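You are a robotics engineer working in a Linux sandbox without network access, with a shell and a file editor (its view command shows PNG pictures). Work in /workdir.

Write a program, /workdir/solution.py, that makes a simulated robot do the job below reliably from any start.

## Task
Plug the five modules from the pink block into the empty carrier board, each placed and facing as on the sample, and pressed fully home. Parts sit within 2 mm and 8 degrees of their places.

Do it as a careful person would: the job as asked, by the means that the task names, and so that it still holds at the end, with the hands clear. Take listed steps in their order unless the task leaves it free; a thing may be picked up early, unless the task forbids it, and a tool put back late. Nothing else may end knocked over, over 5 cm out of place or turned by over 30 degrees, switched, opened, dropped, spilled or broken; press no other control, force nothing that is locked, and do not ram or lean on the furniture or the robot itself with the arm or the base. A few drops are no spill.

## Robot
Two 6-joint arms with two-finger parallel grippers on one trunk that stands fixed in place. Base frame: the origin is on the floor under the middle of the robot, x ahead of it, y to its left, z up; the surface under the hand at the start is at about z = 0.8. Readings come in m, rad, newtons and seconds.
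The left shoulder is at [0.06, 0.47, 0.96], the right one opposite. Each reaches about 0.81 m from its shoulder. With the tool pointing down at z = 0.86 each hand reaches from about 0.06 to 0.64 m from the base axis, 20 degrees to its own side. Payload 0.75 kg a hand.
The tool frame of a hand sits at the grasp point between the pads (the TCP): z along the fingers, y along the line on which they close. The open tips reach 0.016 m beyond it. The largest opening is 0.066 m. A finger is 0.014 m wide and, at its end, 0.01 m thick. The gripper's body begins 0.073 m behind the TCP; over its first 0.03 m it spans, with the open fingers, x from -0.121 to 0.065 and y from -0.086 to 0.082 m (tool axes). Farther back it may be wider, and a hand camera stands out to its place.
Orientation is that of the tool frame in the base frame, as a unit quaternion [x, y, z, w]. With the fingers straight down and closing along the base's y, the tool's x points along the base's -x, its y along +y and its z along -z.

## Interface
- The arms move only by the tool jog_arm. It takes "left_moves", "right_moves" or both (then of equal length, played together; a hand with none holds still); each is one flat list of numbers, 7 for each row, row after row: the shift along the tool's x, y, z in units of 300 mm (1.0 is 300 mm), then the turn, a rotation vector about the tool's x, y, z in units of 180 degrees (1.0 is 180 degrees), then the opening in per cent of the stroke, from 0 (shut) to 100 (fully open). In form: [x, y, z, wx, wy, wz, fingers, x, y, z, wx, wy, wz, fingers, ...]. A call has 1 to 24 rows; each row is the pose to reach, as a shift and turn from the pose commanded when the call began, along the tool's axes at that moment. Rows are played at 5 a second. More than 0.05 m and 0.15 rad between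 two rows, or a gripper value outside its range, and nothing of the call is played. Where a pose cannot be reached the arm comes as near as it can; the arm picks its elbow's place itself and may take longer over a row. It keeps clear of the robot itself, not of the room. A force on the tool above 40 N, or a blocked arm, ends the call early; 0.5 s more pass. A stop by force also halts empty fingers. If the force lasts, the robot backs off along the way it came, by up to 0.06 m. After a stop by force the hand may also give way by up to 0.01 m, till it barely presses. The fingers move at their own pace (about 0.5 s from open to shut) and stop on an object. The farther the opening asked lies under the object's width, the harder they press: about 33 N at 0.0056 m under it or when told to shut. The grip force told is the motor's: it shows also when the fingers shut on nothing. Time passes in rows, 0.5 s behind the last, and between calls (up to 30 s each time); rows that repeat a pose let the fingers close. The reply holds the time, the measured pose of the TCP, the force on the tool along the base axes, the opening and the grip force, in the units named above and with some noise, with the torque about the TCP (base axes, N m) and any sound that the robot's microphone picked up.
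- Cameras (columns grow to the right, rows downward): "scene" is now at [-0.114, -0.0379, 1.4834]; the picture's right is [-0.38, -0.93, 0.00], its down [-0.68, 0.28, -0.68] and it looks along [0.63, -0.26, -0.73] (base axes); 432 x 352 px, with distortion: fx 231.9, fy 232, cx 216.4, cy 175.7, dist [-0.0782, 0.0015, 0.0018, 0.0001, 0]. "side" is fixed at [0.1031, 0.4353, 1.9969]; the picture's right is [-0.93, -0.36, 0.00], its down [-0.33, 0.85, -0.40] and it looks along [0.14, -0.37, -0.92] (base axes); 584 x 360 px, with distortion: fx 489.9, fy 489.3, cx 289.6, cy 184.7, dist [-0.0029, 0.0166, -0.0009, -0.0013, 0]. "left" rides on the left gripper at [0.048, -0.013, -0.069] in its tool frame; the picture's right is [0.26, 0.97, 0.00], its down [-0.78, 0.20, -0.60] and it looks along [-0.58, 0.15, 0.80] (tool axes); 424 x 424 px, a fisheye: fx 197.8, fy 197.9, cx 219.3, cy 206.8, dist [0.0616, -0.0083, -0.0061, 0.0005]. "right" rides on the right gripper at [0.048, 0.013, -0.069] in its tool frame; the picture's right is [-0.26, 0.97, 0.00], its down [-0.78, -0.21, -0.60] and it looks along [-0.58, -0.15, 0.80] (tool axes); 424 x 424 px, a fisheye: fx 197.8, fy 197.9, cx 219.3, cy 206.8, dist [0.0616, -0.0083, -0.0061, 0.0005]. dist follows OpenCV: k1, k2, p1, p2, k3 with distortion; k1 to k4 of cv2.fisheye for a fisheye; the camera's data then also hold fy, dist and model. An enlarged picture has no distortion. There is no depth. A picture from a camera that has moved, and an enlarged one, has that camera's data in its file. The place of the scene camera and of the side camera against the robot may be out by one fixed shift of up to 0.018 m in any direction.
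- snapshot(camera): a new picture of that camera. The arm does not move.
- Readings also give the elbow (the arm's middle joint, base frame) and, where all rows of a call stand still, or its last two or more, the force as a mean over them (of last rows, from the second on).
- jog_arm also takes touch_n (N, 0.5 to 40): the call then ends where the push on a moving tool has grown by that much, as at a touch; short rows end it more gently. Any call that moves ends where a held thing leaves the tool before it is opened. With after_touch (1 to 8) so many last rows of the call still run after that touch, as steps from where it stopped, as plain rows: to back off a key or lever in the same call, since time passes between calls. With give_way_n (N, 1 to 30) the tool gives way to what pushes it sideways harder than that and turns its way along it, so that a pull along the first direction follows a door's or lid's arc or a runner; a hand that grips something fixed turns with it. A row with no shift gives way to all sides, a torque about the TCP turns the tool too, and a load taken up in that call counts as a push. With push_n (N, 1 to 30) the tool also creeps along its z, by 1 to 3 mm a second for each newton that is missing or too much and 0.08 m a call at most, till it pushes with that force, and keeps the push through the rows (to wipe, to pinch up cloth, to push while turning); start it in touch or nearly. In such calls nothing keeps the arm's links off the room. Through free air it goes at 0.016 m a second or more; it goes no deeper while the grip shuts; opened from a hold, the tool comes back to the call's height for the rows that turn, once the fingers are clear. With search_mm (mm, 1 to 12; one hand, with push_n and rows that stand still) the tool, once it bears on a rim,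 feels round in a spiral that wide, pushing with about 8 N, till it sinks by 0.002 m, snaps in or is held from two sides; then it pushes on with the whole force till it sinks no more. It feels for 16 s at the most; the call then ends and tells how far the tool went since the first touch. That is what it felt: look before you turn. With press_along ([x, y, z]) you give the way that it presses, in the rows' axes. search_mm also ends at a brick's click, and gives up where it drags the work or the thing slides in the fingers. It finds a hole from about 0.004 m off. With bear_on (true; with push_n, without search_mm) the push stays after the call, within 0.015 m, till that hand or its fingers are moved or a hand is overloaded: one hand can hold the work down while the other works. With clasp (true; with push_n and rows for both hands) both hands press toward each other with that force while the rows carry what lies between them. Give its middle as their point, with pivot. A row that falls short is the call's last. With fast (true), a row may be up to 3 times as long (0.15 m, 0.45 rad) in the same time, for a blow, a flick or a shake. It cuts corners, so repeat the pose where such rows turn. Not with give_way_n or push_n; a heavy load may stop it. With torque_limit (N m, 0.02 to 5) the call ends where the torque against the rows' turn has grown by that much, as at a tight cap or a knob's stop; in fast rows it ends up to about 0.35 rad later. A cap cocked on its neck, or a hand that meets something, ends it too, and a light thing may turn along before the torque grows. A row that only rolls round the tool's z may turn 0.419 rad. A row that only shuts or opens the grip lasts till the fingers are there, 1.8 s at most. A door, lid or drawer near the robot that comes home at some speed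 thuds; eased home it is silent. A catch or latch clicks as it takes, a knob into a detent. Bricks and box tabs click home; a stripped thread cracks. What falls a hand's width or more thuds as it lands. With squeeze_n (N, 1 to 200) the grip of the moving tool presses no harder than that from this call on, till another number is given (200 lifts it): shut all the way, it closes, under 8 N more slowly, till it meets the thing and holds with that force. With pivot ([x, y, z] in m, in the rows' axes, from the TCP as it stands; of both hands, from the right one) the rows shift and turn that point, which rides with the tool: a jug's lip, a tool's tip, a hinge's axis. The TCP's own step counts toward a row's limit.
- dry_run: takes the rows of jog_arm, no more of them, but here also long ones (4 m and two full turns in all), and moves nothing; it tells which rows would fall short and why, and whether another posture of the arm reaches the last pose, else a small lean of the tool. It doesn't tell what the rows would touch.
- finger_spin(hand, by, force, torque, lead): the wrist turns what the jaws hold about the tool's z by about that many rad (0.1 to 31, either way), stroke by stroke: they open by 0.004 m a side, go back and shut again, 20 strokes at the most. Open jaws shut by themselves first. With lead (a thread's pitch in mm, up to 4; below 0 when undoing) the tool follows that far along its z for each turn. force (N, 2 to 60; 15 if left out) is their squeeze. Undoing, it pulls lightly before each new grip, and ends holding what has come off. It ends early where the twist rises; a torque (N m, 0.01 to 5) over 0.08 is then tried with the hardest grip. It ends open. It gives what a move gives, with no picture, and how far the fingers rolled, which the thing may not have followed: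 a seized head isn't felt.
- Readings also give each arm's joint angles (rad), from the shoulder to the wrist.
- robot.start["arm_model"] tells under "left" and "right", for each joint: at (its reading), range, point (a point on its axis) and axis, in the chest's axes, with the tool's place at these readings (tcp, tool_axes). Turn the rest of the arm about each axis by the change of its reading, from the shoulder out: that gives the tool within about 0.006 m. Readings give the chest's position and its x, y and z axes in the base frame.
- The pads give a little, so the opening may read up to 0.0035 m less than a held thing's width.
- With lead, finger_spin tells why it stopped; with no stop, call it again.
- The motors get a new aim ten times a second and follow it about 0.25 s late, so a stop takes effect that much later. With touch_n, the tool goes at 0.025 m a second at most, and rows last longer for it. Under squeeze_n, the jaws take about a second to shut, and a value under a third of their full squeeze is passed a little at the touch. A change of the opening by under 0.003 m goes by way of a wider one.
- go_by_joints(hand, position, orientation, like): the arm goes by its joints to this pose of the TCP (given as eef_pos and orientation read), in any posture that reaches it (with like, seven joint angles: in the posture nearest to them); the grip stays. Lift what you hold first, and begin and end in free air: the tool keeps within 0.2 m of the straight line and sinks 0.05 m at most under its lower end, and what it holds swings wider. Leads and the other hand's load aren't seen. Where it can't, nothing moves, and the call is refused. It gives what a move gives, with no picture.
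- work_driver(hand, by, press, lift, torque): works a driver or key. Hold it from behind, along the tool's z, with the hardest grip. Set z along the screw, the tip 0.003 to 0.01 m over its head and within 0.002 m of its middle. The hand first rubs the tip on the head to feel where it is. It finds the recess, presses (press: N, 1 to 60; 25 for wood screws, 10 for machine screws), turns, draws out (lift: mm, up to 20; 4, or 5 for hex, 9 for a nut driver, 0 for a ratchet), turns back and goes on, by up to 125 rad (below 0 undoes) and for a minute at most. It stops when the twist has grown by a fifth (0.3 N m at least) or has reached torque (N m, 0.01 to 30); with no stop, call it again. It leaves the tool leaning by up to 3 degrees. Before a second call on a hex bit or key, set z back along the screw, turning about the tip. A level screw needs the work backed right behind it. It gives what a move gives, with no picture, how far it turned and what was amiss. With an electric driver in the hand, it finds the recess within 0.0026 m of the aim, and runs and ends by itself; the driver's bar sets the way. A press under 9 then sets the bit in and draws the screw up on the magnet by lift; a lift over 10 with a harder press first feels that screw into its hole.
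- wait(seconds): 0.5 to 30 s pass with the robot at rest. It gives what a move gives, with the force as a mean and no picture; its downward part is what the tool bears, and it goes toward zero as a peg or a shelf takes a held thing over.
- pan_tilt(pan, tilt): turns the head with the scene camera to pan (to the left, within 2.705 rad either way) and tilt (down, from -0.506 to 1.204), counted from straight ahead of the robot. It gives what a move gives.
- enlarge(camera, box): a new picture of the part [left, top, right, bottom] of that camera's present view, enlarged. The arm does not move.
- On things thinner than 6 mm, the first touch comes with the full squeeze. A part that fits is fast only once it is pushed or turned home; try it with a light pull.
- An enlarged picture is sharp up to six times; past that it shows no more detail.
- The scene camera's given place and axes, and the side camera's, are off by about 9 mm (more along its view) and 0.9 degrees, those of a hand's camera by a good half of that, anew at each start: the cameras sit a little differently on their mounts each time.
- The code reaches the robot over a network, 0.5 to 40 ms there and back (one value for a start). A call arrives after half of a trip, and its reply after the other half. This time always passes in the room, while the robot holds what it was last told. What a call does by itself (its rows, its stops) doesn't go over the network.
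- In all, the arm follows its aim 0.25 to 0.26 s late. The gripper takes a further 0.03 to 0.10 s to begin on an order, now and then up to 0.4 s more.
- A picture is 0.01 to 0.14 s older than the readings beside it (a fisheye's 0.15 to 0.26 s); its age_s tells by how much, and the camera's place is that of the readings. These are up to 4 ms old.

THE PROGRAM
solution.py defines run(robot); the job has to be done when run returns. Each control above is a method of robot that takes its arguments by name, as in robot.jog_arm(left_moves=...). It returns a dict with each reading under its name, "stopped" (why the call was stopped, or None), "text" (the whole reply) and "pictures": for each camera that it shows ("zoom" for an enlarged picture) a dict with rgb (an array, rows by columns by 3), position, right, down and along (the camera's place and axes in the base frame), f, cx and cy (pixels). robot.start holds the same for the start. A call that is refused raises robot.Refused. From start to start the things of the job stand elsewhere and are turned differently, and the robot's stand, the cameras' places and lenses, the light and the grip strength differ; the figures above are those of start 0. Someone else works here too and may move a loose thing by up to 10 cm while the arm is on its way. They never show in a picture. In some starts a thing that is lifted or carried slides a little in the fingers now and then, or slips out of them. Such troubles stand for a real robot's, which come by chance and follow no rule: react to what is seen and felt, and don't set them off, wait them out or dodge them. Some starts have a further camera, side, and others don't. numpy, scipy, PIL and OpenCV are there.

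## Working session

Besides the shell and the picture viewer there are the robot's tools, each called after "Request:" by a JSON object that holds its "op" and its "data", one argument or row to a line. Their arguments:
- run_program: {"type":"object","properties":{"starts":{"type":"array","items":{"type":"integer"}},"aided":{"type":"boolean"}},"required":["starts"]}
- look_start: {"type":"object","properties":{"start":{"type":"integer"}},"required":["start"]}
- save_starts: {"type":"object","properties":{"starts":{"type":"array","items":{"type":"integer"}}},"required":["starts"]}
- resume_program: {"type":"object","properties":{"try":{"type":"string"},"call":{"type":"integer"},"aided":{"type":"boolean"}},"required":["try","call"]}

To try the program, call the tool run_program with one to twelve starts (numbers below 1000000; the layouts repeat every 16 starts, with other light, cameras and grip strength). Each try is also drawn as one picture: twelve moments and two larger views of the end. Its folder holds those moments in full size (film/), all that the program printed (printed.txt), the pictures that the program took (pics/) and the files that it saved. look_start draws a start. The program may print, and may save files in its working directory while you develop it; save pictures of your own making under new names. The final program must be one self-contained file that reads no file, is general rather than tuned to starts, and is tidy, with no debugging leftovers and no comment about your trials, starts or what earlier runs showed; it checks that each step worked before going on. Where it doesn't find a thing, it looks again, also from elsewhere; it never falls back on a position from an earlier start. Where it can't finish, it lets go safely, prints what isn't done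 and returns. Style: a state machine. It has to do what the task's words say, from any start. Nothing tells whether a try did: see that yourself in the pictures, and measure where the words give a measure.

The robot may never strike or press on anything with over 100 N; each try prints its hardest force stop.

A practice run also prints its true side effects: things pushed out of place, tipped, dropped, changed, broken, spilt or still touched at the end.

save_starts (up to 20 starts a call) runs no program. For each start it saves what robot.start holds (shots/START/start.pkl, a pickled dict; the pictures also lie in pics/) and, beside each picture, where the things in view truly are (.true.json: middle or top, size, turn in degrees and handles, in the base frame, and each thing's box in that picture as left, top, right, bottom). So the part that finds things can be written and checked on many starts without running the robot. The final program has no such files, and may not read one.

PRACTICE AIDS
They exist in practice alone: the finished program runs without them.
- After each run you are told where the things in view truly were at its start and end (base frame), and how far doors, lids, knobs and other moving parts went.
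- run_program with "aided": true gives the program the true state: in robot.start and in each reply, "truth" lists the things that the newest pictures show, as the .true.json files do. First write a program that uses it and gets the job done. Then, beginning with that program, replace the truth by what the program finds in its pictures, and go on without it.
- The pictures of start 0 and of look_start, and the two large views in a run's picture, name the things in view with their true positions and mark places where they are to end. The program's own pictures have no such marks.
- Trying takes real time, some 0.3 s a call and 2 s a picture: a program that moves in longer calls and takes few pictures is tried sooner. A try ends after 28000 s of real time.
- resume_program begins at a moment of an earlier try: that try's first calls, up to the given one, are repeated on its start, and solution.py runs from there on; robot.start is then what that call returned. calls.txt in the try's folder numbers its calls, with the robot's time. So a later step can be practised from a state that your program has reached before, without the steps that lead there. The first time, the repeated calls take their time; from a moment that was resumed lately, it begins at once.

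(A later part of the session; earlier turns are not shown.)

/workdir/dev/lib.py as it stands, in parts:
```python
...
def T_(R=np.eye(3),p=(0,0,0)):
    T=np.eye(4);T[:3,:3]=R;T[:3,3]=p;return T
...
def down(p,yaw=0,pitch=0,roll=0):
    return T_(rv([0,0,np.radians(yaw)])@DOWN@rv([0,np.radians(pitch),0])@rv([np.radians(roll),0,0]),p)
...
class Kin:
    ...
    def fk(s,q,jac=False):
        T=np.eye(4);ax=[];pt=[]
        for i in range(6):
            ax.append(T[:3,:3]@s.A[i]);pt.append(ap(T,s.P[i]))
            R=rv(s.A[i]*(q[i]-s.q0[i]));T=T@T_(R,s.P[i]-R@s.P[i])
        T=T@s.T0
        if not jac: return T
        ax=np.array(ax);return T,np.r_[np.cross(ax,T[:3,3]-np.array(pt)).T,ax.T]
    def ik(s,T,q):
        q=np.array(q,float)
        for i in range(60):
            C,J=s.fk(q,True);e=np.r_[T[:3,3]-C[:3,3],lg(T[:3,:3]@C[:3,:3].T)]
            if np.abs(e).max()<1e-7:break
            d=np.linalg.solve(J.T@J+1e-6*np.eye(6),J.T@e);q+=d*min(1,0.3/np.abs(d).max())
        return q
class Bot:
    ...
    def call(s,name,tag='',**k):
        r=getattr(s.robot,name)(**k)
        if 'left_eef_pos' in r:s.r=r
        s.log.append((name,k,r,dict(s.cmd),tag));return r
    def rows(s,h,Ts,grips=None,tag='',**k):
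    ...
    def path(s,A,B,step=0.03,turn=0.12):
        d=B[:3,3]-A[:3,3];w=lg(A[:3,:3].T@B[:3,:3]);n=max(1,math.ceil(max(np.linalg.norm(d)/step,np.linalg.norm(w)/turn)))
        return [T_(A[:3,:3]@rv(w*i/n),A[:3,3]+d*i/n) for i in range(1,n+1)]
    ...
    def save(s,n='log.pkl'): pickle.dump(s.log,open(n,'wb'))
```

```bash
cd /workdir; cat > solution.py <<'E'
import sys; sys.path.insert(0,'/workdir/dev')
from lib import *
def run(robot):
    b=Bot(robot)
    try: go(b)
    finally: b.save()
def go(b):
    h='left';K=b.kin[h]
    b.go('right',down([0.3,-0.35,1.05],0))
    for pi,T0 in enumerate((down([0.37,0.06,0.88],-90),down([0.33,0.24,0.88],-90))):
        b.go(h,T0,hold=2,tag='go')
        for i in range(8): b.call('wait',seconds=0.5 if i<5 else 3,tag='creep')
        q0=K.ik(T0,b.q(h))
        for j in range(6 if pi==0 else 3):
            amp=(0.012,0.036,0.03,0.02,0.024,0.02)[j]
            for s in list(range(1,7))+list(range(5,-7,-1))+list(range(-5,1)):
                q=q0.copy();q[j]+=amp*s/6
                b.rows(h,[K.fk(q)],tag=f'tri{pi}{j}')
E
python3 - <<'E'
import pickle
L=pickle.load(open('/workdir/runs/005_start0/log.pkl','rb'))
r=L[1][2];print({k:v for k,v in r.items() if k!='text'})
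for n,k,r,c,t in L:
    if n=='enlarge': print({k:v for k,v in r['pictures']['zoom'].items() if k!='rgb'},r['text']);break
print({k:v for k,v in L[0][2]['pictures']['left'].items() if k!='rgb'})
E
```

```text
{'stopped': None, 't': 1.6, 'left_eef_pos': [0.3007, 0.0797, 0.9204], 'left_orientation': [-0.001, 1.0, 0.011, -0.007], 'left_force': [11.5, -17.3, -0.3], 'left_ft_torque': [0.2, 0.21, 0.0], 'left_finger_gap': 0.0661, 'left_grasp_force': 0.0, 'left_joint angles': [1.018, 0.421, 0.0, 1.454, 0.002, 1.292, 1.018], 'left_elbow': [0.1522, 0.3166, 1.2085], 'right_eef_pos': [0.294, -0.1988, 1.1116], 'right_orientation': [-0.001, 1.0, -0.004, -0.002], 'right_force': [1.8, 2.2, 2.0], 'right_ft_torque': [-0.07, 0.16, 0.03], 'right_finger_gap': 0.0661, 'right_grasp_force': 0.2, 'right_joint angles': [0.86, 0.017, 0.0, 1.379, -0.003, 1.756, 0.859], 'right_elbow': [0.0986, -0.421, 1.259], "left joints allow a turn about the tool's z of": [4.014, -1.92], 'chest position': [-0.0, 0.0001, 0.96], 'chest axes': [[1.0, 0.0, 0.0], [0.0, 1.0, 0.0], [0.0, 0.0, 1.0]], 'head pan, tilt': [-0.387, 0.824], 'truth': [{'name': 'purple controller module', 'centre': [0.34, -0.213, 0.808], 'size': [0.052, 0.022, 0.015], 'yaw': -92.0, 'tilt': 0, 'foot_top_z': [0.8, 0.815]}, {'name': 'green radio module', 'centre': [0.286, -0.076, 0.808], 'size': [0.032, 0.018, 0.015], 'yaw': 161.0, 'tilt': 0, 'foot_top_z': [0.8, 0.815]}, {'name': 'red thumbstick module', 'centre': [0.41, -0.169, 0.819], 'size': [0.028, 0.03, 0.038], 'yaw': 124.0, 'tilt': 0, 'foot_top_z': [0.8, 0.838]}, {'name': 'blue screen module', 'centre': [0.292, -0.011, 0.807], 'size': [0.032, 0.03, 0.015], 'yaw': -132.0, 'tilt': 0, 'foot_top_z': [0.8, 0.815]}, {'name': 'yellow keypad module', 'centre': [0.487, -0.026, 0.81], 'size': [0.03, 0.03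, 0.02], 'yaw': -149.0, 'tilt': 0, 'foot_top_z': [0.8, 0.82]}, {'name': 'pink antistatic block', 'centre': [0.378, -0.066, 0.804], 'size': [0.104, 0.156, 0.009], 'yaw': -90.0, 'tilt': 0, 'foot_top_z': [0.8, 0.809]}, {'name': 'flux brush', 'centre': [0.55, 0.0, 0.808], 'size': [0.19, 0.015, 0.017], 'yaw': -90.0, 'tilt': 0, 'foot_top_z': [0.8, 0.817], 'handles': [[0.55, 0.038, 0.804]]}, {'name': 'white trackball', 'centre': [0.413, -0.242, 0.818], 'size': [0.028, 0.028, 0.028], 'yaw': -110.0, 'tilt': 0, 'foot_top_z': [0.804, 0.832]}, {'name': 'black parts tray', 'centre': [0.413, -0.242, 0.808], 'size': [0.054, 0.054, 0.016], 'yaw': -110.0, 'tilt': 0, 'foot_top_z': [0.8, 0.816]}, {'name': 'sponge', 'centre': [0.65, 0.02, 0.816], 'corners': [[0.68, -0.025, 0.803], [0.68, 0.065, 0.803], [0.62, 0.065, 0.803], [0.62, -0.025, 0.829]], 'top_z': 0.832}, {'name': 'bench cloth', 'centre': [0.623, 0.238, 0.801], 'corners': [[0.718, 0.149, 0.801], [0.71, 0.336, 0.801], [0.522, 0.33, 0.801], [0.53, 0.143, 0.801]], 'top_z': 0.802}, {'name': 'small green lead board', 'centre': [0.63, -0.15, 0.804], 'size': [0.07, 0.05, 0.008], 'yaw': -90.0, 'tilt': 0, 'foot_top_z': [0.8, 0.808]}], 'pictures': {}}
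{'position': array([ 0.2996, -0.2788,  0.9846]), 'right': array([-0.9999,  0.0036, -0.0158]), 'down': array([-0.0158, -0.0137,  0.9998]), 'along': array([0.0034, 0.9999, 0.0137]), 'f': 407.5, 'cx': 212.7, 'cy': 152.0, 'age_s': 0.206, 'cam': 'right'} 2.06 times; it has an f, cx and cy of its own
{'position': array([0.3017, 0.0454, 1.0833]), 'right': array([-0.2569,  0.9663,  0.0156]), 'down': array([0.7799, 0.1978, 0.5937]), 'along': array([ 0.5707,  0.1647, -0.8045]), 'f': 197.8, 'cx': 219.3, 'cy': 206.8, 'fy': 197.9, 'dist': array([ 0.0616, -0.0083, -0.0061,  0.0005]), 'model': 'fisheye', 'age_s': 0.205}
```

Request:
{"op": "run_program", "data": {
  "starts": [0],
  "aided": true
}}

```text
start 0: the program ran to its end; ended at 194 s after 235 calls; force stops 0; side effects: none; picture: runs/006_start0/film.png
truly, at the start (base frame, m): purple controller module middle [0.34, -0.213, 0.808], turned -92.0 degrees; green radio module middle [0.286, -0.076, 0.808], turned 161.0 degrees; red thumbstick module middle [0.41, -0.169, 0.819], turned 124.0 degrees; blue screen module middle [0.292, -0.011, 0.807], turned -132.0 degrees; yellow keypad module middle [0.487, -0.026, 0.81], turned -149.0 degrees; pink antistatic block middle [0.378, -0.066, 0.804], turned -90.0 degrees; flux brush middle [0.55, 0.0, 0.808], turned -90.0 degrees; white trackball middle [0.413, -0.242, 0.818], turned -110.0 degrees; black parts tray middle [0.413, -0.242, 0.808], turned -110.0 degrees; sponge middle [0.65, 0.02, 0.816]; bench cloth middle [0.623, 0.238, 0.801]; small green lead board middle [0.63, -0.15, 0.804], turned -90.0 degrees
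truly, at the end (base frame, m): purple controller module middle [0.34, -0.213, 0.808], turned -92.0 degrees; green radio module middle [0.286, -0.076, 0.808], turned 161.0 degrees; red thumbstick module middle [0.41, -0.169, 0.819], turned 124.0 degrees; blue screen module middle [0.292, -0.011, 0.807], turned -132.0 degrees; yellow keypad module middle [0.487, -0.026, 0.81], turned -149.0 degrees; white trackball middle [0.413, -0.242, 0.818], turned -110.0 degrees; black parts tray middle [0.413, -0.242, 0.808], turned -110.0 degrees; bench cloth middle [0.623, 0.238, 0.801]; pink antistatic block middle [0.378, -0.066, 0.804], turned -90.0 degrees; flux brush middle [0.55, 0.0, 0.808], turned -90.0 degrees; sponge middle [0.65, 0.02, 0.816]; direction pad middle [0.586, -0.537, 0.827], turned to 0.0 degrees (shut 0.0, open 5.0); gamepad front shell middle [0.586, -0.556, 0.814], turned -90.0 degrees
truly, parts that move: direction pad turns from 0 (shut) to 5 (open) degrees: 0 at the start, 0 to 0 on the way, 0 at the end
```

```bash
cd /workdir/dev; python3 -c "import matplotlib; print(matplotlib.__version__)"; cat > t1.py <<'E'
from lib import *
L=pickle.load(open(f'/workdir/runs/006_start0/log.pkl','rb'))
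st=L[0][2];K=Kin(st['arm_model']['left']);h='left'
pose=lambda r,h:T_(Rot.from_quat(r[h+'_orientation']).as_matrix(),r[h+'_eef_pos'])
last=None
for n,k,r,c,tag in L[2:]:
    q=np.array(r[h+'_joint angles'])[Kin.J];T=pose(r,h)
    if tag=='go': q0=K.ik(c[h],q);print('q0',q0)
    q1=K.ik(T,q);qc=K.ik(c[h],q)
    if tag!=last:print(tag);last=tag
    if tag in('tri03','tri05','tri10','tri12'):continue
    print('%.1f'%r['t'],'cmd',((qc-q0)*1000).round(0),'q',((q-q0)*1000).round(0),'ik',((q1-q0)*1000).round(1)[:3],'err',((T[:3,3]-c[h][:3,3])*1000).round(1),r['left_force'])
E
python3 t1.py
```

```text
q0 [ 0.9233  0.6383  1.222  -0.0004  1.2819 -0.6481]
go
5.7 cmd [0. 0. 0. 0. 0. 0.] q [  2. -22.   7.   0.  -4.   2.] ik [  0.8 -20.8   4.1] err [-0.1 -1.   9.5] [1.6, -3.8, 5.4]
creep
6.7 cmd [-0.  0. -0.  0.  0. -0.] q [  2. -22.   8.   0.  -4.   2.] ik [  0.7 -21.3   6.1] err [-0.2 -0.8  9.2] [0.7, -2.5, 5.4]
7.7 cmd [-0.  0. -0.  0.  0. -0.] q [  2. -22.   8.   0.  -4.   2.] ik [  0.4 -21.3   8.1] err [-0.2 -0.6  8.6] [0.3, -1.3, 4.2]
8.7 cmd [-0.  0. -0.  0.  0. -0.] q [  2. -20.   8.   0.  -6.   2.] ik [  0.1 -20.1   7. ] err [-0.2 -0.4  8.3] [0.6, -0.5, 4.1]
9.7 cmd [-0.  0. -0.  0.  0. -0.] q [ -0. -20.  10.   0.  -6.   2.] ik [  0.3 -20.5   8.8] err [-0.4 -0.3  8. ] [-0.7, -0.2, 4.4]
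10.7 cmd [-0.  0. -0.  0.  0. -0.] q [ -0. -20.  10.   0.  -6.   2.] ik [  0.3 -20.7  10.2] err [-0.5 -0.2  7.7] [-0.1, 0.6, 4.1]
14.2 cmd [-0.  0. -0.  0.  0. -0.] q [ -0. -18.  12.   2.  -6.   2.] ik [ -0.2 -20.2  11.7] err [-0.6  0.3  7. ] [-1.3, 1.8, 3.5]
17.7 cmd [-0.  0. -0.  0.  0. -0.] q [ -0. -18.  12.   2.  -6.   2.] ik [ -0.1 -18.3  11.4] err [-0.5  0.6  6.1] [-1.8, 1.4, 2.7]
21.2 cmd [-0.  0. -0.  0.  0. -0.] q [ -0. -17.  12.   2.  -6.   2.] ik [ -0.3 -17.6  12.6] err [-0.7  0.4  5.4] [-2.4, 2.7, 2.1]
tri00
22.0 cmd [ 2.  0. -0.  0.  0. -0.] q [ -0. -17.  12.   2.  -6.   2.] ik [ -0.3 -17.5  12.8] err [0.1 1.  5.3] [-3.1, 3.0, 1.4]
22.7 cmd [ 4.  0. -0.  0.  0. -0.] q [ -0. -17.  12.   2.  -4.  -3.] ik [ -0.5 -15.3  11.2] err [0.4 2.2 4.6] [-11.5, 15.9, -1.5]
23.4 cmd [ 6.  0. -0.  0.  0. -0.] q [ -0. -15.   8.   2.   1.  -3.] ik [ -0.5 -15.2   7. ] err [1.5 2.6 5.8] [-11.8, 16.7, -1.8]
24.1 cmd [ 8.  0. -0.  0.  0. -0.] q [  2. -15.   7.   2.   1.  -3.] ik [  0.8 -13.5   3.3] err [2.1 2.4 6. ] [-10.8, 14.2, -0.4]
24.8 cmd [10.  0. -0.  0.  0. -0.] q [  7. -15.   5.   2.  -1.  -3.] ik [  6.7 -12.8   3.1] err [0.8 0.8 5.7] [-1.4, 3.0, 1.5]
25.5 cmd [12.  0. -0.  0.  0. -0.] q [  9. -13.   5.   2.  -1.  -3.] ik [  7.5 -12.5   2.9] err [1.3 1.1 5.6] [-4.2, 6.8, 1.0]
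26.2 cmd [10.  0. -0.  0.  0. -0.] q [  9. -13.   5.   2.  -1.  -3.] ik [  7.6 -12.1   2.5] err [0.5 0.4 5.5] [-0.1, 1.7, 3.5]
27.0 cmd [ 8.  0. -0.  0.  0. -0.] q [  9. -13.   5.   2.  -3.  -3.] ik [  7.5 -12.4   3. ] err [-0.3 -0.1  5.5] [-6.2, 7.2, 1.2]
27.7 cmd [ 6.  0. -0.  0.  0. -0.] q [  7. -13.   5.   2.  -3.  -6.] ik [  6.4 -12.1   2.8] err [-0.6 -0.4  5.4] [-7.2, 9.8, 1.4]
28.4 cmd [ 4.  0. -0.  0.  0. -0.] q [  6. -13.   5.   2.  -3.  -3.] ik [  6.2 -13.3   4.3] err [-1.  -0.8  5.6] [-3.3, 1.6, 2.1]
29.1 cmd [ 2.  0. -0.  0.  0. -0.] q [  4. -13.   5.   2.  -4.  -3.] ik [  3.7 -13.7   5.6] err [-0.9 -1.1  5.4] [2.8, -6.1, 3.5]
29.8 cmd [-0.  0. -0.  0.  0. -0.] q [  2. -13.   7.   2.  -4.  -3.] ik [  1.5 -12.8   5.5] err [-0.7 -1.1  5. ] [2.7, -4.2, 3.9]
30.5 cmd [-2.  0. -0.  0.  0. -0.] q [ -0. -13.   7.   2.  -6.  -3.] ik [ -0.4 -13.9   7.1] err [-0.9 -0.9  5.1] [1.8, -5.0, 4.1]
31.3 cmd [-4.  0. -0.  0.  0. -0.] q [ -3. -13.   7.   2.  -3.  -5.] ik [ -4.4 -12.3   4.9] err [-0.4 -0.   4.9] [-7.2, 9.2, 0.2]
32.0 cmd [-6.  0. -0.  0.  0. -0.] q [ -7. -13.   7.   3.  -1.  -5.] ik [ -6.2 -13.7   7.8] err [-0.8  0.2  4.8] [-11.4, 14.4, -1.6]
32.7 cmd [-8.  0. -0.  0.  0. -0.] q [ -8. -13.   7.   3.  -1.  -5.] ik [ -8.5 -13.3   6.8] err [-0.6  0.2  4.9] [-9.7, 11.8, 0.4]
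33.4 cmd [-10.   0.  -0.   0.   0.  -0.] q [ -8. -13.   7.   3.  -1.  -6.] ik [ -9.6 -13.1   6.3] err [-0.9 -0.1  4.9] [-3.1, 3.4, 2.0]
34.1 cmd [-12.   0.  -0.   0.   0.  -0.] q [-10. -11.   7.   3.  -1.  -3.] ik [-11.8 -13.5   7.4] err [-1.2 -0.2  4.8] [-3.4, 4.3, 1.9]
34.8 cmd [-10.   0.  -0.   0.   0.  -0.] q [-10. -11.   5.   3.  -3.  -1.] ik [-10.9 -12.4   5.8] err [-0.3  0.2  4.7] [-1.5, 1.0, 2.8]
35.5 cmd [-8.  0. -0.  0.  0. -0.] q [-10. -11.   5.   3.  -3.   2.] ik [-10.9 -11.8   5.1] err [0.6 0.7 4.6] [0.3, -0.4, 4.0]
36.3 cmd [-6.  0. -0.  0.  0. -0.] q [ -8. -11.   7.   2.  -3.  -1.] ik [ -9.5 -10.9   4.3] err [0.9 0.7 4.4] [-1.4, 3.0, 2.7]
37.0 cmd [-4.  0. -0.  0.  0. -0.] q [ -7. -11.   5.   2.  -6.  -1.] ik [ -7.8 -12.9   7.1] err [1.4 0.7 4.6] [4.1, -4.7, 4.3]
37.7 cmd [-2.  0. -0.  0.  0. -0.] q [ -5. -11.   7.   2.  -6.  -1.] ik [ -5.6 -10.8   4.4] err [1.3 0.5 4.3] [-1.5, 2.8, 1.5]
38.4 cmd [-0.  0. -0.  0.  0. -0.] q [ -1. -11.   7.   2.  -6.   2.] ik [ -2.4 -10.6   4.7] err [0.8 0.1 4.1] [-4.1, 4.7, 0.6]
tri01
39.1 cmd [-0.  6. -0.  0.  0. -0.] q [-1. -6.  5.  0.  1.  0.] ik [-1.7 -7.6  4.6] err [0.5 0.9 5.7] [-7.8, 10.4, 0.8]
39.8 cmd [-0. 12. -0.  0.  0. -0.] q [-1. -3.  3.  0. -1.  0.] ik [-1.5 -3.5  3. ] err [0.8 0.2 7.1] [-4.4, 4.4, 2.8]
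40.5 cmd [-0. 18. -0.  0.  0. -0.] q [-1.  4.  3. -2. -3.  2.] ik [-0.7  3.7  4.8] err [0.9 0.4 5.9] [-7.3, 10.5, 2.0]
41.3 cmd [-0. 24. -0.  0.  0. -0.] q [-1.  8.  3. -2. -4.  2.] ik [-0.8  8.9  2.3] err [ 1.2 -0.6  7.1] [-2.7, 3.0, 3.2]
42.0 cmd [-0. 30. -0.  0.  0. -0.] q [-1. 16.  3. -2.  1.  2.] ik [-1.  16.8  3.6] err [0.7 0.3 5.8] [-10.4, 15.3, 0.3]
42.7 cmd [-0. 36. -0.  0.  0. -0.] q [-1. 22.  3. -2. -1.  2.] ik [-1.5 19.9  4.1] err [1.1 0.  7. ] [-6.9, 7.6, 2.6]
43.4 cmd [-0. 30. -0.  0.  0. -0.] q [-1. 22.  3. -2.  1.  2.] ik [-0.8 20.9  1.8] err [0.7 0.6 4.2] [-11.5, 16.2, -0.7]
44.1 cmd [-0. 24. -0.  0.  0. -0.] q [-1. 22. -2. -2.  3.  2.] ik [-0.8 20.8 -1.9] err [ 0.8 -0.   2.2] [1.8, -2.4, 1.8]
44.8 cmd [-0. 18. -0.  0.  0. -0.] q [-1. 22. -2. -2.  1.  2.] ik [-0.7 19.9 -0.1] err [ 0.6  0.3 -1. ] [-0.6, 0.6, -1.6]
45.5 cmd [-0. 12. -0.  0.  0. -0.] q [-1. 22. -2. -2.  1.  2.] ik [-0.7 19.8 -0.3] err [ 0.3  0.7 -3.9] [-0.7, 0.3, -2.3]
46.4 cmd [-0.  6. -0.  0.  0. -0.] q [-1. 20. -6.  0. 10.  2.] ik [-0.4 20.8 -6.4] err [-0.6  1.3 -5.7] [0.9, -2.0, -1.2]
47.1 cmd [-0.  0. -0.  0.  0. -0.] q [-1. 20. -6.  2. 10.  2.] ik [-0.6 20.5 -6.6] err [-1.1  1.5 -8.6] [-2.9, 3.2, -4.2]
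47.8 cmd [-0. -6.  0.  0. -0. -0.] q [-1. 20. -7.  2.  4.  2.] ik [-0.6 20.1 -6.4] err [ -0.6   1.1 -11.6] [9.1, -11.2, -3.1]
48.5 cmd [ -0. -12.  -0.   0.   0.  -0.] q [-1. 20. -6.  2.  4.  2.] ik [-1.3 19.5 -6.4] err [ -0.9   1.4 -14.4] [4.6, -6.0, -5.7]
49.2 cmd [ -0. -18.   0.   0.  -0.  -0.] q [-1. 13. -7. -2.  6.  2.] ik [-1.4 13.5 -7.8] err [ -0.3   1.7 -14. ] [11.4, -13.6, -3.9]
49.9 cmd [ -0. -24.   0.   0.  -0.  -0.] q [-1.  1. -2.  0. -1.  2.] ik [-1.7  1.3 -2. ] err [ -0.2   1.1 -12.5] [13.7, -18.6, -1.3]
50.6 cmd [ -0. -30.  -0.   0.   0.  -0.] q [-1.  1.  0.  0.  1.  2.] ik [-1.   0.9 -2. ] err [ -0.7   1.8 -15.4] [4.8, -5.4, -7.1]
51.4 cmd [ -0. -36.  -0.   0.   0.  -0.] q [-1. -4. -2. -3.  4.  2.] ik [-0.8 -6.  -0.7] err [ -1.    2.8 -15.3] [6.5, -9.0, -5.1]
52.1 cmd [ -0. -30.   0.   0.  -0.  -0.] q [-1. -6.  0. -3. -1.  0.] ik [-0.5 -6.9  0.2] err [ -0.2   1.7 -12. ] [9.7, -13.7, -2.9]
52.8 cmd [ -0. -24.   0.   0.  -0.  -0.] q [-1. -6.  0.  0. -1. -1.] ik [-1.1 -6.5 -0.9] err [-0.5  1.2 -8.8] [8.5, -11.7, -1.7]
53.5 cmd [ -0. -18.  -0.   0.   0.  -0.] q [-0. -6.  0. -2. -1. -1.] ik [-0.7 -7.1  0.2] err [ 0.1  0.9 -5.7] [10.3, -13.3, 0.7]
54.2 cmd [ -0. -12.  -0.   0.   0.  -0.] q [-0. -6.  1. -2. -1. -1.] ik [-0.6 -7.2  0.8] err [ 0.2  0.5 -2.7] [2.1, -3.4, 0.1]
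54.9 cmd [-0. -6. -0.  0.  0. -0.] q [-1. -8.  1.  2.  1. -3.] ik [-1.1 -7.7  1.6] err [-0.2  0.2  0.4] [-7.9, 10.6, -1.3]
55.6 cmd [-0.  0. -0.  0.  0. -0.] q [-0. -6.  1.  2.  3. -3.] ik [-1.1 -5.9 -2. ] err [0.1 0.2 3.6] [-6.4, 8.9, 0.7]
tri02
56.4 cmd [-0.  0.  5.  0.  0. -0.] q [-1. -6.  0.  2.  1. -3.] ik [-0.8 -8.   1.8] err [ 1.1 -1.1  5. ] [-1.4, 1.1, 2.1]
57.1 cmd [-0.  0. 10.  0.  0. -0.] q [-0. -6.  0. -2.  4. -3.] ik [-1.  -6.7  0.2] err [ 1.9 -1.6  6.3] [-3.5, 4.6, 2.0]
57.8 cmd [-0.  0. 15.  0.  0. -0.] q [-0. -6.  7. -2.  3. -3.] ik [-1.  -5.9  5.3] err [ 2.3 -1.6  5.8] [4.9, -5.3, 4.9]
58.5 cmd [-0.  0. 20.  0.  0. -0.] q [-0. -6. 15.  0. -3. -3.] ik [-1.1 -6.4 16.3] err [ 1.5 -1.4  4.3] [2.5, -4.9, 4.2]
59.2 cmd [-0.  0. 25.  0.  0. -0.] q [-0. -6. 17. -2.  1. -3.] ik [-0.7 -7.3 19. ] err [ 2.3 -1.6  5.4] [-4.0, 4.3, 1.2]
60.0 cmd [-0.  0. 30.  0.  0. -0.] q [-0. -6. 21. -2.  1. -1.] ik [-1.3 -6.8 21.6] err [ 2.7 -1.8  5.8] [4.3, -5.9, 3.4]
60.8 cmd [-0.  0. 25.  0.  0. -0.] q [-0. -6. 22. -2.  3. -1.] ik [-0.9 -6.  22. ] err [ 1.2 -0.3  3.9] [-5.5, 7.4, -1.2]
61.5 cmd [-0.  0. 20.  0.  0. -0.] q [-0. -6. 17. -2.  4. -1.] ik [-1.  -5.8 17.4] err [0.9 0.3 3.7] [-12.6, 16.2, -2.3]
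62.2 cmd [-0.  0. 15.  0.  0. -0.] q [-0. -4. 14.  2.  8. -3.] ik [-1.4 -5.2 12.8] err [-0.4  0.4  3.3] [-8.3, 9.1, 1.0]
62.9 cmd [-0.  0. 10.  0.  0. -0.] q [-0. -4. 12. -2.  8. -1.] ik [-0.6 -5.4 10.8] err [-0.4  1.7  2.6] [-11.0, 15.2, -0.5]
63.6 cmd [-0.  0.  5.  0.  0. -0.] q [-0. -4. 10. -2.  6. -1.] ik [-1.  -4.9  7.8] err [-0.6  1.9  1.7] [-9.7, 13.2, -1.0]
64.3 cmd [-0.  0. -0.  0.  0. -0.] q [-0. -4.  3. -2.  6. -1.] ik [-1.2 -4.8  1.6] err [-0.2  1.8  2. ] [-10.0, 13.3, -1.6]
65.0 cmd [-0.  0. -5.  0.  0. -0.] q [-0. -4.  1. -2.  3. -1.] ik [-0.9 -6.4  3.1] err [-0.6  2.2  1. ] [-6.6, 9.0, 0.6]
65.8 cmd [ -0.   0. -10.   0.   0.  -0.] q [-0. -4. -4. -2.  3. -1.] ik [-1.5 -5.8 -2.9] err [-0.5  2.3  0.9] [-10.5, 12.9, -3.6]
66.5 cmd [ -0.   0. -15.   0.   0.  -0.] q [-0. -4. -9. -2.  3. -1.] ik [ -0.9  -5.3 -10.6] err [-0.4  1.8  1.5] [-10.4, 14.5, -2.7]
67.2 cmd [ -0.   0. -20.   0.   0.  -0.] q [ -0.  -4. -12.  -2.   3.  -1.] ik [ -1.4  -6.  -11.8] err [-0.7  2.2  0.7] [-9.4, 10.6, -1.5]
67.9 cmd [ -0.   0. -25.   0.   0.  -0.] q [ -1.  -4. -21.  -2.   1.  -1.] ik [ -1.4  -4.3 -23. ] err [0.3 1.3 1.6] [-11.2, 15.5, -3.7]
68.6 cmd [ -0.   0. -30.   0.   0.  -0.] q [ -1.  -4. -23.  -2.  -3.  -1.] ik [ -0.7  -5.6 -22.2] err [-0.2  1.5  0.7] [-2.8, 3.3, 0.0]
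69.3 cmd [ -0.   0. -25.   0.   0.  -0.] q [ -0.  -4. -23.  -2.   1.  -1.] ik [ -0.8  -5.5 -22.5] err [0.5 0.7 2.1] [-8.4, 12.1, -2.0]
70.1 cmd [ -0.   0. -20.   0.   0.  -0.] q [ -0.  -4. -21.  -2.  -3.  -1.] ik [ -0.6  -5.9 -20.8] err [ 1.4 -0.6  3.3] [-2.1, 2.6, 0.0]
70.8 cmd [ -0.   0. -15.   0.   0.  -0.] q [ -1.  -4. -23.   0.   3.  -1.] ik [ -0.8  -3.3 -24.7] err [ 1.8 -1.3  4.6] [2.7, -4.0, 4.6]
71.6 cmd [ -0.   0. -10.   0.   0.  -0.] q [ -1.  -4. -16.   0.   1.  -1.] ik [ -1.4  -2.8 -19.6] err [ 1.6 -1.4  4.2] [5.2, -7.2, 4.0]
72.3 cmd [-0.  0. -5.  0.  0. -0.] q [ -1.  -4. -14.   2.  -1.  -1.] ik [ -1.9  -5.2 -12.2] err [ 1.8 -2.   4.8] [0.2, -1.8, 2.5]
73.0 cmd [-0.  0. -0.  0.  0. -0.] q [-1. -3. -9. -2. -1. -1.] ik [-1.8 -4.9 -6.8] err [ 2.4 -1.7  4.5] [4.5, -6.0, 2.6]
tri03
tri04
90.8 cmd [-0.  0. -0.  0.  4. -0.] q [-1. -1. -2. -3.  3. -3.] ik [-1.2 -0.8 -3.8] err [ 1.7 -0.4  1.5] [3.6, -4.4, 2.9]
91.5 cmd [-0.  0. -0.  0.  8. -0.] q [-1. -1. -2. -2. 11. -3.] ik [-1.4 -0.5 -4.3] err [0.9 0.3 1.5] [-8.7, 11.8, -2.3]
92.3 cmd [-0.  0. -0.  0. 12. -0.] q [-0. -1. -2. -2. 11. -3.] ik [-1.3 -0.3 -5. ] err [ 1.3 -0.4  1.6] [-1.5, 0.4, 1.7]
93.0 cmd [-0.  0. -0.  0. 16. -0.] q [-0. -1. -2. -2. 11. -3.] ik [-1.3 -0.2 -4.8] err [ 1.8 -1.1  1.5] [5.5, -7.2, 2.4]
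93.7 cmd [-0.  0. -0.  0. 20. -0.] q [-0. -1. -2.  0. 18. -3.] ik [-1.4 -1.4 -1.8] err [ 1.  -0.2  1.3] [-5.5, 7.1, -0.6]
94.4 cmd [-0.  0. -0.  0. 24. -0.] q [-0. -1. -2.  0. 20. -3.] ik [-1.5 -1.  -2.6] err [ 1.3 -0.6  1.2] [-2.7, 4.1, -1.6]
95.1 cmd [-0.  0. -0.  0. 20. -0.] q [-0. -1. -2.  0. 20. -3.] ik [-1.5 -1.1 -2.8] err [0.8 0.  1.4] [-5.8, 7.5, 0.0]
95.8 cmd [-0.  0. -0.  0. 16. -0.] q [-1. -1. -2.  0. 20. -3.] ik [-1.5 -0.6 -3.7] err [0.4 0.5 1.4] [-5.6, 6.1, -0.7]
96.6 cmd [-0.  0. -0.  0. 12. -0.] q [-0. -1. -4.  0. 15. -3.] ik [-1.6 -2.  -2. ] err [ 0.9 -0.2  1.6] [1.8, -1.7, 2.0]
97.3 cmd [-0.  0. -0.  0.  8. -0.] q [-0. -1. -4.  0. 13. -3.] ik [-1.6 -2.  -2. ] err [0.5 0.4 1.6] [-6.6, 9.3, -0.1]
98.0 cmd [-0.  0. -0.  0.  4. -0.] q [-0. -1. -4.  0.  4. -3.] ik [-0.8 -0.1 -5.4] err [ 1.1 -0.7  1.6] [5.0, -8.2, 2.7]
98.7 cmd [-0.  0. -0.  0.  0. -0.] q [-0. -1. -4.  0.  4. -3.] ik [-1.   0.2 -5.6] err [ 0.7 -0.1  1.5] [1.1, -0.7, 1.7]
99.4 cmd [-0.  0. -0.  0. -4. -0.] q [-0. -1. -4.  0.  4. -3.] ik [-1.   0.2 -5.6] err [0.2 0.5 1.5] [-4.6, 6.9, -0.6]
100.1 cmd [-0.  0. -0.  0. -8. -0.] q [-0. -1. -4.  0. -3. -3.] ik [-1.  -1.4 -3.1] err [0.3 0.1 1.6] [0.8, -0.5, 1.7]
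100.8 cmd [ -0.   0.  -0.   0. -12.  -0.] q [-1. -1. -4.  0. -4. -3.] ik [-1.2 -1.4 -3. ] err [-0.   0.8  1.6] [-8.7, 11.5, -2.4]
101.6 cmd [ -0.   0.  -0.   0. -16.  -0.] q [ -1.  -1.  -4.   0. -10.  -3.] ik [-1.1 -1.3 -3.2] err [0.6 0.3 1.6] [-0.1, -1.0, 2.8]
102.3 cmd [ -0.   0.  -0.   0. -20.  -0.] q [ -1.  -1.  -4.   0. -10.  -3.] ik [-1.1 -1.3 -3.2] err [0.1 0.9 1.6] [0.3, 0.2, 2.7]
103.0 cmd [ -0.   0.  -0.   0. -24.  -0.] q [ -1.  -1.  -4.   0. -15.  -3.] ik [-0.9 -0.7 -4.9] err [0.2 0.7 1.7] [-1.5, 0.5, 0.0]
103.7 cmd [ -0.   0.  -0.   0. -20.  -0.] q [ -1.   1.  -4.   0. -18.  -3.] ik [-1.3 -1.7 -3.1] err [ 1.  -0.4  1.8] [6.8, -9.2, 2.9]
104.4 cmd [ -0.   0.  -0.   0. -16.  -0.] q [ -0.   1.  -4.   0. -18.  -3.] ik [-0.7  0.2 -5.8] err [ 1.5 -1.   1.6] [5.6, -6.3, 1.7]
105.3 cmd [ -0.   0.  -0.   0. -12.  -0.] q [ -1.  -1.  -4.   0. -11.  -3.] ik [-0.7 -0.2 -4.2] err [ 0.8 -0.4  1.3] [0.1, -1.1, 0.0]
106.0 cmd [-0.  0. -0.  0. -8. -0.] q [-1. -1. -4.  0. -8. -3.] ik [-0.9 -0.5 -3.5] err [ 0.9 -0.6  1.3] [-0.7, 1.2, -0.9]
106.8 cmd [-0.  0. -0.  0. -4. -0.] q [-0.  1. -2.  0. -8. -3.] ik [-0.6  0.4 -3.8] err [ 1.1 -1.2  0.9] [6.6, -8.7, 2.6]
107.5 cmd [-0.  0. -0.  0.  0. -0.] q [-0. -1. -2.  2. -1. -3.] ik [-1.1 -0.4 -1.7] err [ 0.5 -0.3  0.7] [-0.5, 1.4, -0.3]
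tri05
q0 [ 0.7055  0.1569  2.0052 -0.0006  0.98   -0.8656]
go
127.1 cmd [0. 0. 0. 0. 0. 0.] q [ -3.  11.   2.   8.  -3. -10.] ik [-3.4 11.1  0.3] err [-0.8  0.4 -4. ] [11.7, -9.8, -3.4]
creep
128.1 cmd [0. 0. 0. 0. 0. 0.] q [ -3.  11.   2.   8.  -3. -10.] ik [-3.7 10.5  1.1] err [-0.9  0.6 -4. ] [10.1, -9.6, -2.6]
129.1 cmd [-0.  0. -0.  0.  0. -0.] q [ -4.   9.   4.   8.  -3. -10.] ik [-3.7 10.1  1.7] err [-1.   0.7 -4. ] [8.9, -8.8, -3.1]
130.1 cmd [-0.  0. -0.  0.  0. -0.] q [ -4.   9.   4.   8.  -3. -10.] ik [-3.9  9.4  2.4] err [-1.1  0.9 -3.9] [8.5, -9.3, -3.9]
131.1 cmd [-0.  0. -0.  0.  0. -0.] q [ -4.   9.   4.   8.  -3. -10.] ik [-4.2  9.4  2.8] err [-1.1  1.  -4. ] [8.3, -7.9, -3.1]
132.1 cmd [-0.  0. -0.  0.  0. -0.] q [ -4.   9.   4.   8.  -3. -10.] ik [-3.4  7.8  4.6] err [-1.1  1.1 -3.9] [7.9, -8.3, -3.8]
135.7 cmd [-0. -0.  0.  0.  0. -0.] q [ -4.   7.   6.   8.  -4. -10.] ik [-4.7  6.9  5. ] err [-1.2  1.3 -3.7] [6.4, -5.9, -4.1]
139.2 cmd [-0. -0. -0.  0.  0. -0.] q [ -4.   5.   7.   8.  -4. -10.] ik [-4.9  6.2  4.9] err [-1.2  1.4 -3.4] [5.7, -5.6, -4.4]
142.7 cmd [-0. -0. -0.  0.  0. -0.] q [ -4.   4.   7.   8.  -4. -10.] ik [-5.3  3.2  7.9] err [-1.2  1.5 -3.1] [4.8, -4.7, -3.3]
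tri10
tri11
160.5 cmd [-0.  6. -0.  0.  0. -0.] q [ -8.   2.  -0.  10.  -3. -10.] ik [-8.8  0.4  1.5] err [1.4 0.8 1.6] [2.3, -2.4, 1.2]
161.2 cmd [-0. 12.  0.  0. -0. -0.] q [-4.  2. -0.  6. -4. -3.] ik [-5.2  1.8  0.7] err [ 1.5 -0.4  3.5] [-4.1, 4.0, 0.3]
161.9 cmd [-0. 18.  0.  0. -0. -0.] q [-4.  2. -0.  6. -4. -3.] ik [-5.2  2.   0.8] err [ 1.8 -0.8  5.5] [0.6, 0.0, 3.6]
162.7 cmd [-0. 24.  0.  0. -0. -0.] q [-4.  7. -0.  6. -4. -7.] ik [-3.7  7.9  0.3] err [ 1.6 -0.6  5.6] [-2.9, 3.4, 1.9]
163.4 cmd [-0. 30.  0.  0. -0. -0.] q [-4. 14.  2.  6. -4. -7.] ik [-4.4 13.7 -0.2] err [ 1.9 -1.   5.8] [-3.3, 3.7, 2.0]
164.1 cmd [-0. 36.  0.  0. -0. -0.] q [-4. 18.  2.  6. -4. -7.] ik [-4.1 18.7  0.7] err [ 1.8 -0.8  5.9] [-3.3, 3.1, 2.9]
164.8 cmd [-0. 30.  0.  0. -0. -0.] q [-4. 18. -0.  6.  1. -7.] ik [-5.4 18.1  0.8] err [0.7 0.2 4. ] [-5.3, 5.0, 1.0]
165.5 cmd [-0. 24. -0.  0.  0. -0.] q [-4. 18. -0.  8.  3. -7.] ik [-4.7 17.9  0.8] err [0.1 0.4 2. ] [-3.7, 3.7, -1.3]
166.2 cmd [-0. 18. -0.  0.  0. -0.] q [-4. 18. -0.  8.  1. -7.] ik [-4.6 18.4 -0.5] err [-0.1  0.5 -0. ] [2.8, -1.3, 0.4]
166.9 cmd [-0. 12. -0.  0.  0. -0.] q [-4. 18. -0.  8.  1. -7.] ik [-4.8 18.1 -0.3] err [-0.4  1.  -2. ] [0.1, 0.2, -5.0]
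167.7 cmd [-0.  6.  0.  0. -0. -0.] q [-4. 18. -0.  6.  3. -5.] ik [-4.4 16.7  0.8] err [-0.6  1.4 -4. ] [2.9, -3.6, -3.8]
168.4 cmd [ 0. -0.  0.  0. -0.  0.] q [-4. 16. -0.  6. -1. -5.] ik [-3.2 15.8  0.1] err [-0.7  0.8 -5.6] [9.5, -7.2, -4.3]
169.1 cmd [ 0. -6.  0. -0. -0.  0.] q [-4. 12. -0.  6. -1. -5.] ik [-3.6 13.5 -0.8] err [-0.8  1.  -6.7] [3.8, -3.3, -7.9]
169.8 cmd [  0. -12.   0.   0.  -0.   0.] q [-4.  7. -0.  8.  1. -5.] ik [-4.3  7.4 -0.8] err [-1.2  1.1 -6.7] [3.8, -4.2, -6.7]
170.5 cmd [ -0. -18.   0.   0.  -0.  -0.] q [-4.  4. -1. 10.  4. -5.] ik [-3.7  4.  -2. ] err [-1.6  1.1 -7.3] [2.5, -2.4, -6.7]
171.2 cmd [ -0. -24.   0.   0.  -0.  -0.] q [-4. -9. -1. 10.  1. -5.] ik [-4.3 -8.6 -1.8] err [-0.7  0.3 -5. ] [8.0, -7.0, -3.2]
171.9 cmd [ -0. -30.   0.   0.  -0.   0.] q [-4. -9. -1. 10.  1. -5.] ik [-3.2 -9.  -1.9] err [-1.   0.6 -7. ] [4.4, -2.6, -5.5]
172.7 cmd [ -0. -36.   0.   0.  -0.  -0.] q [ -4. -14.  -1.   4.   3.  -1.] ik [ -2.8 -13.6  -1.6] err [-1.   1.4 -7.6] [0.8, 0.5, -8.7]
173.4 cmd [ -0. -30.   0.   0.  -0.  -0.] q [ -3. -14.  -1.   4.   3.  -1.] ik [ -2.7 -15.2  -1.6] err [-0.6  1.  -4.9] [5.9, -5.2, -4.7]
174.1 cmd [ -0. -24.  -0.   0.   0.  -0.] q [ -3. -16.  -1.   4.   3.  -3.] ik [ -1.9 -14.8  -2.1] err [-0.4  0.4 -2.7] [1.9, 0.9, -5.5]
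174.8 cmd [ -0. -18.  -0.   0.   0.  -0.] q [ -3. -16.  -1.   4.   3.  -5.] ik [ -1.9 -14.8  -2.1] err [-0.1  0.1 -0.6] [0.7, -1.3, -2.6]
175.5 cmd [ -0. -12.  -0.   0.   0.  -0.] q [ -3. -16.  -1.   6.   1.  -5.] ik [ -1.7 -14.9  -2. ] err [ 0.8 -0.8  1.5] [-1.4, 1.5, -0.3]
176.2 cmd [-0. -6.  0.  0. -0. -0.] q [ -3. -16.  -1.   6.  -3.  -5.] ik [ -2.7 -13.6  -3.8] err [ 1.4 -1.4  3.7] [3.6, -2.6, 3.4]
176.9 cmd [-0. -0.  0.  0. -0. -0.] q [ -1. -14.  -1.   3.  -3.  -1.] ik [ -2.  -13.7  -2.8] err [ 1.8 -1.5  5.6] [0.4, 0.5, 2.3]
tri12Traceback (most recent call last):
  File "<string>", line 1, in <module>
    import matplotlib; print(matplotlib.__version__)
    ^^^^^^^^^^^^^^^^^
ModuleNotFoundError: No module named 'matplotlib'
```

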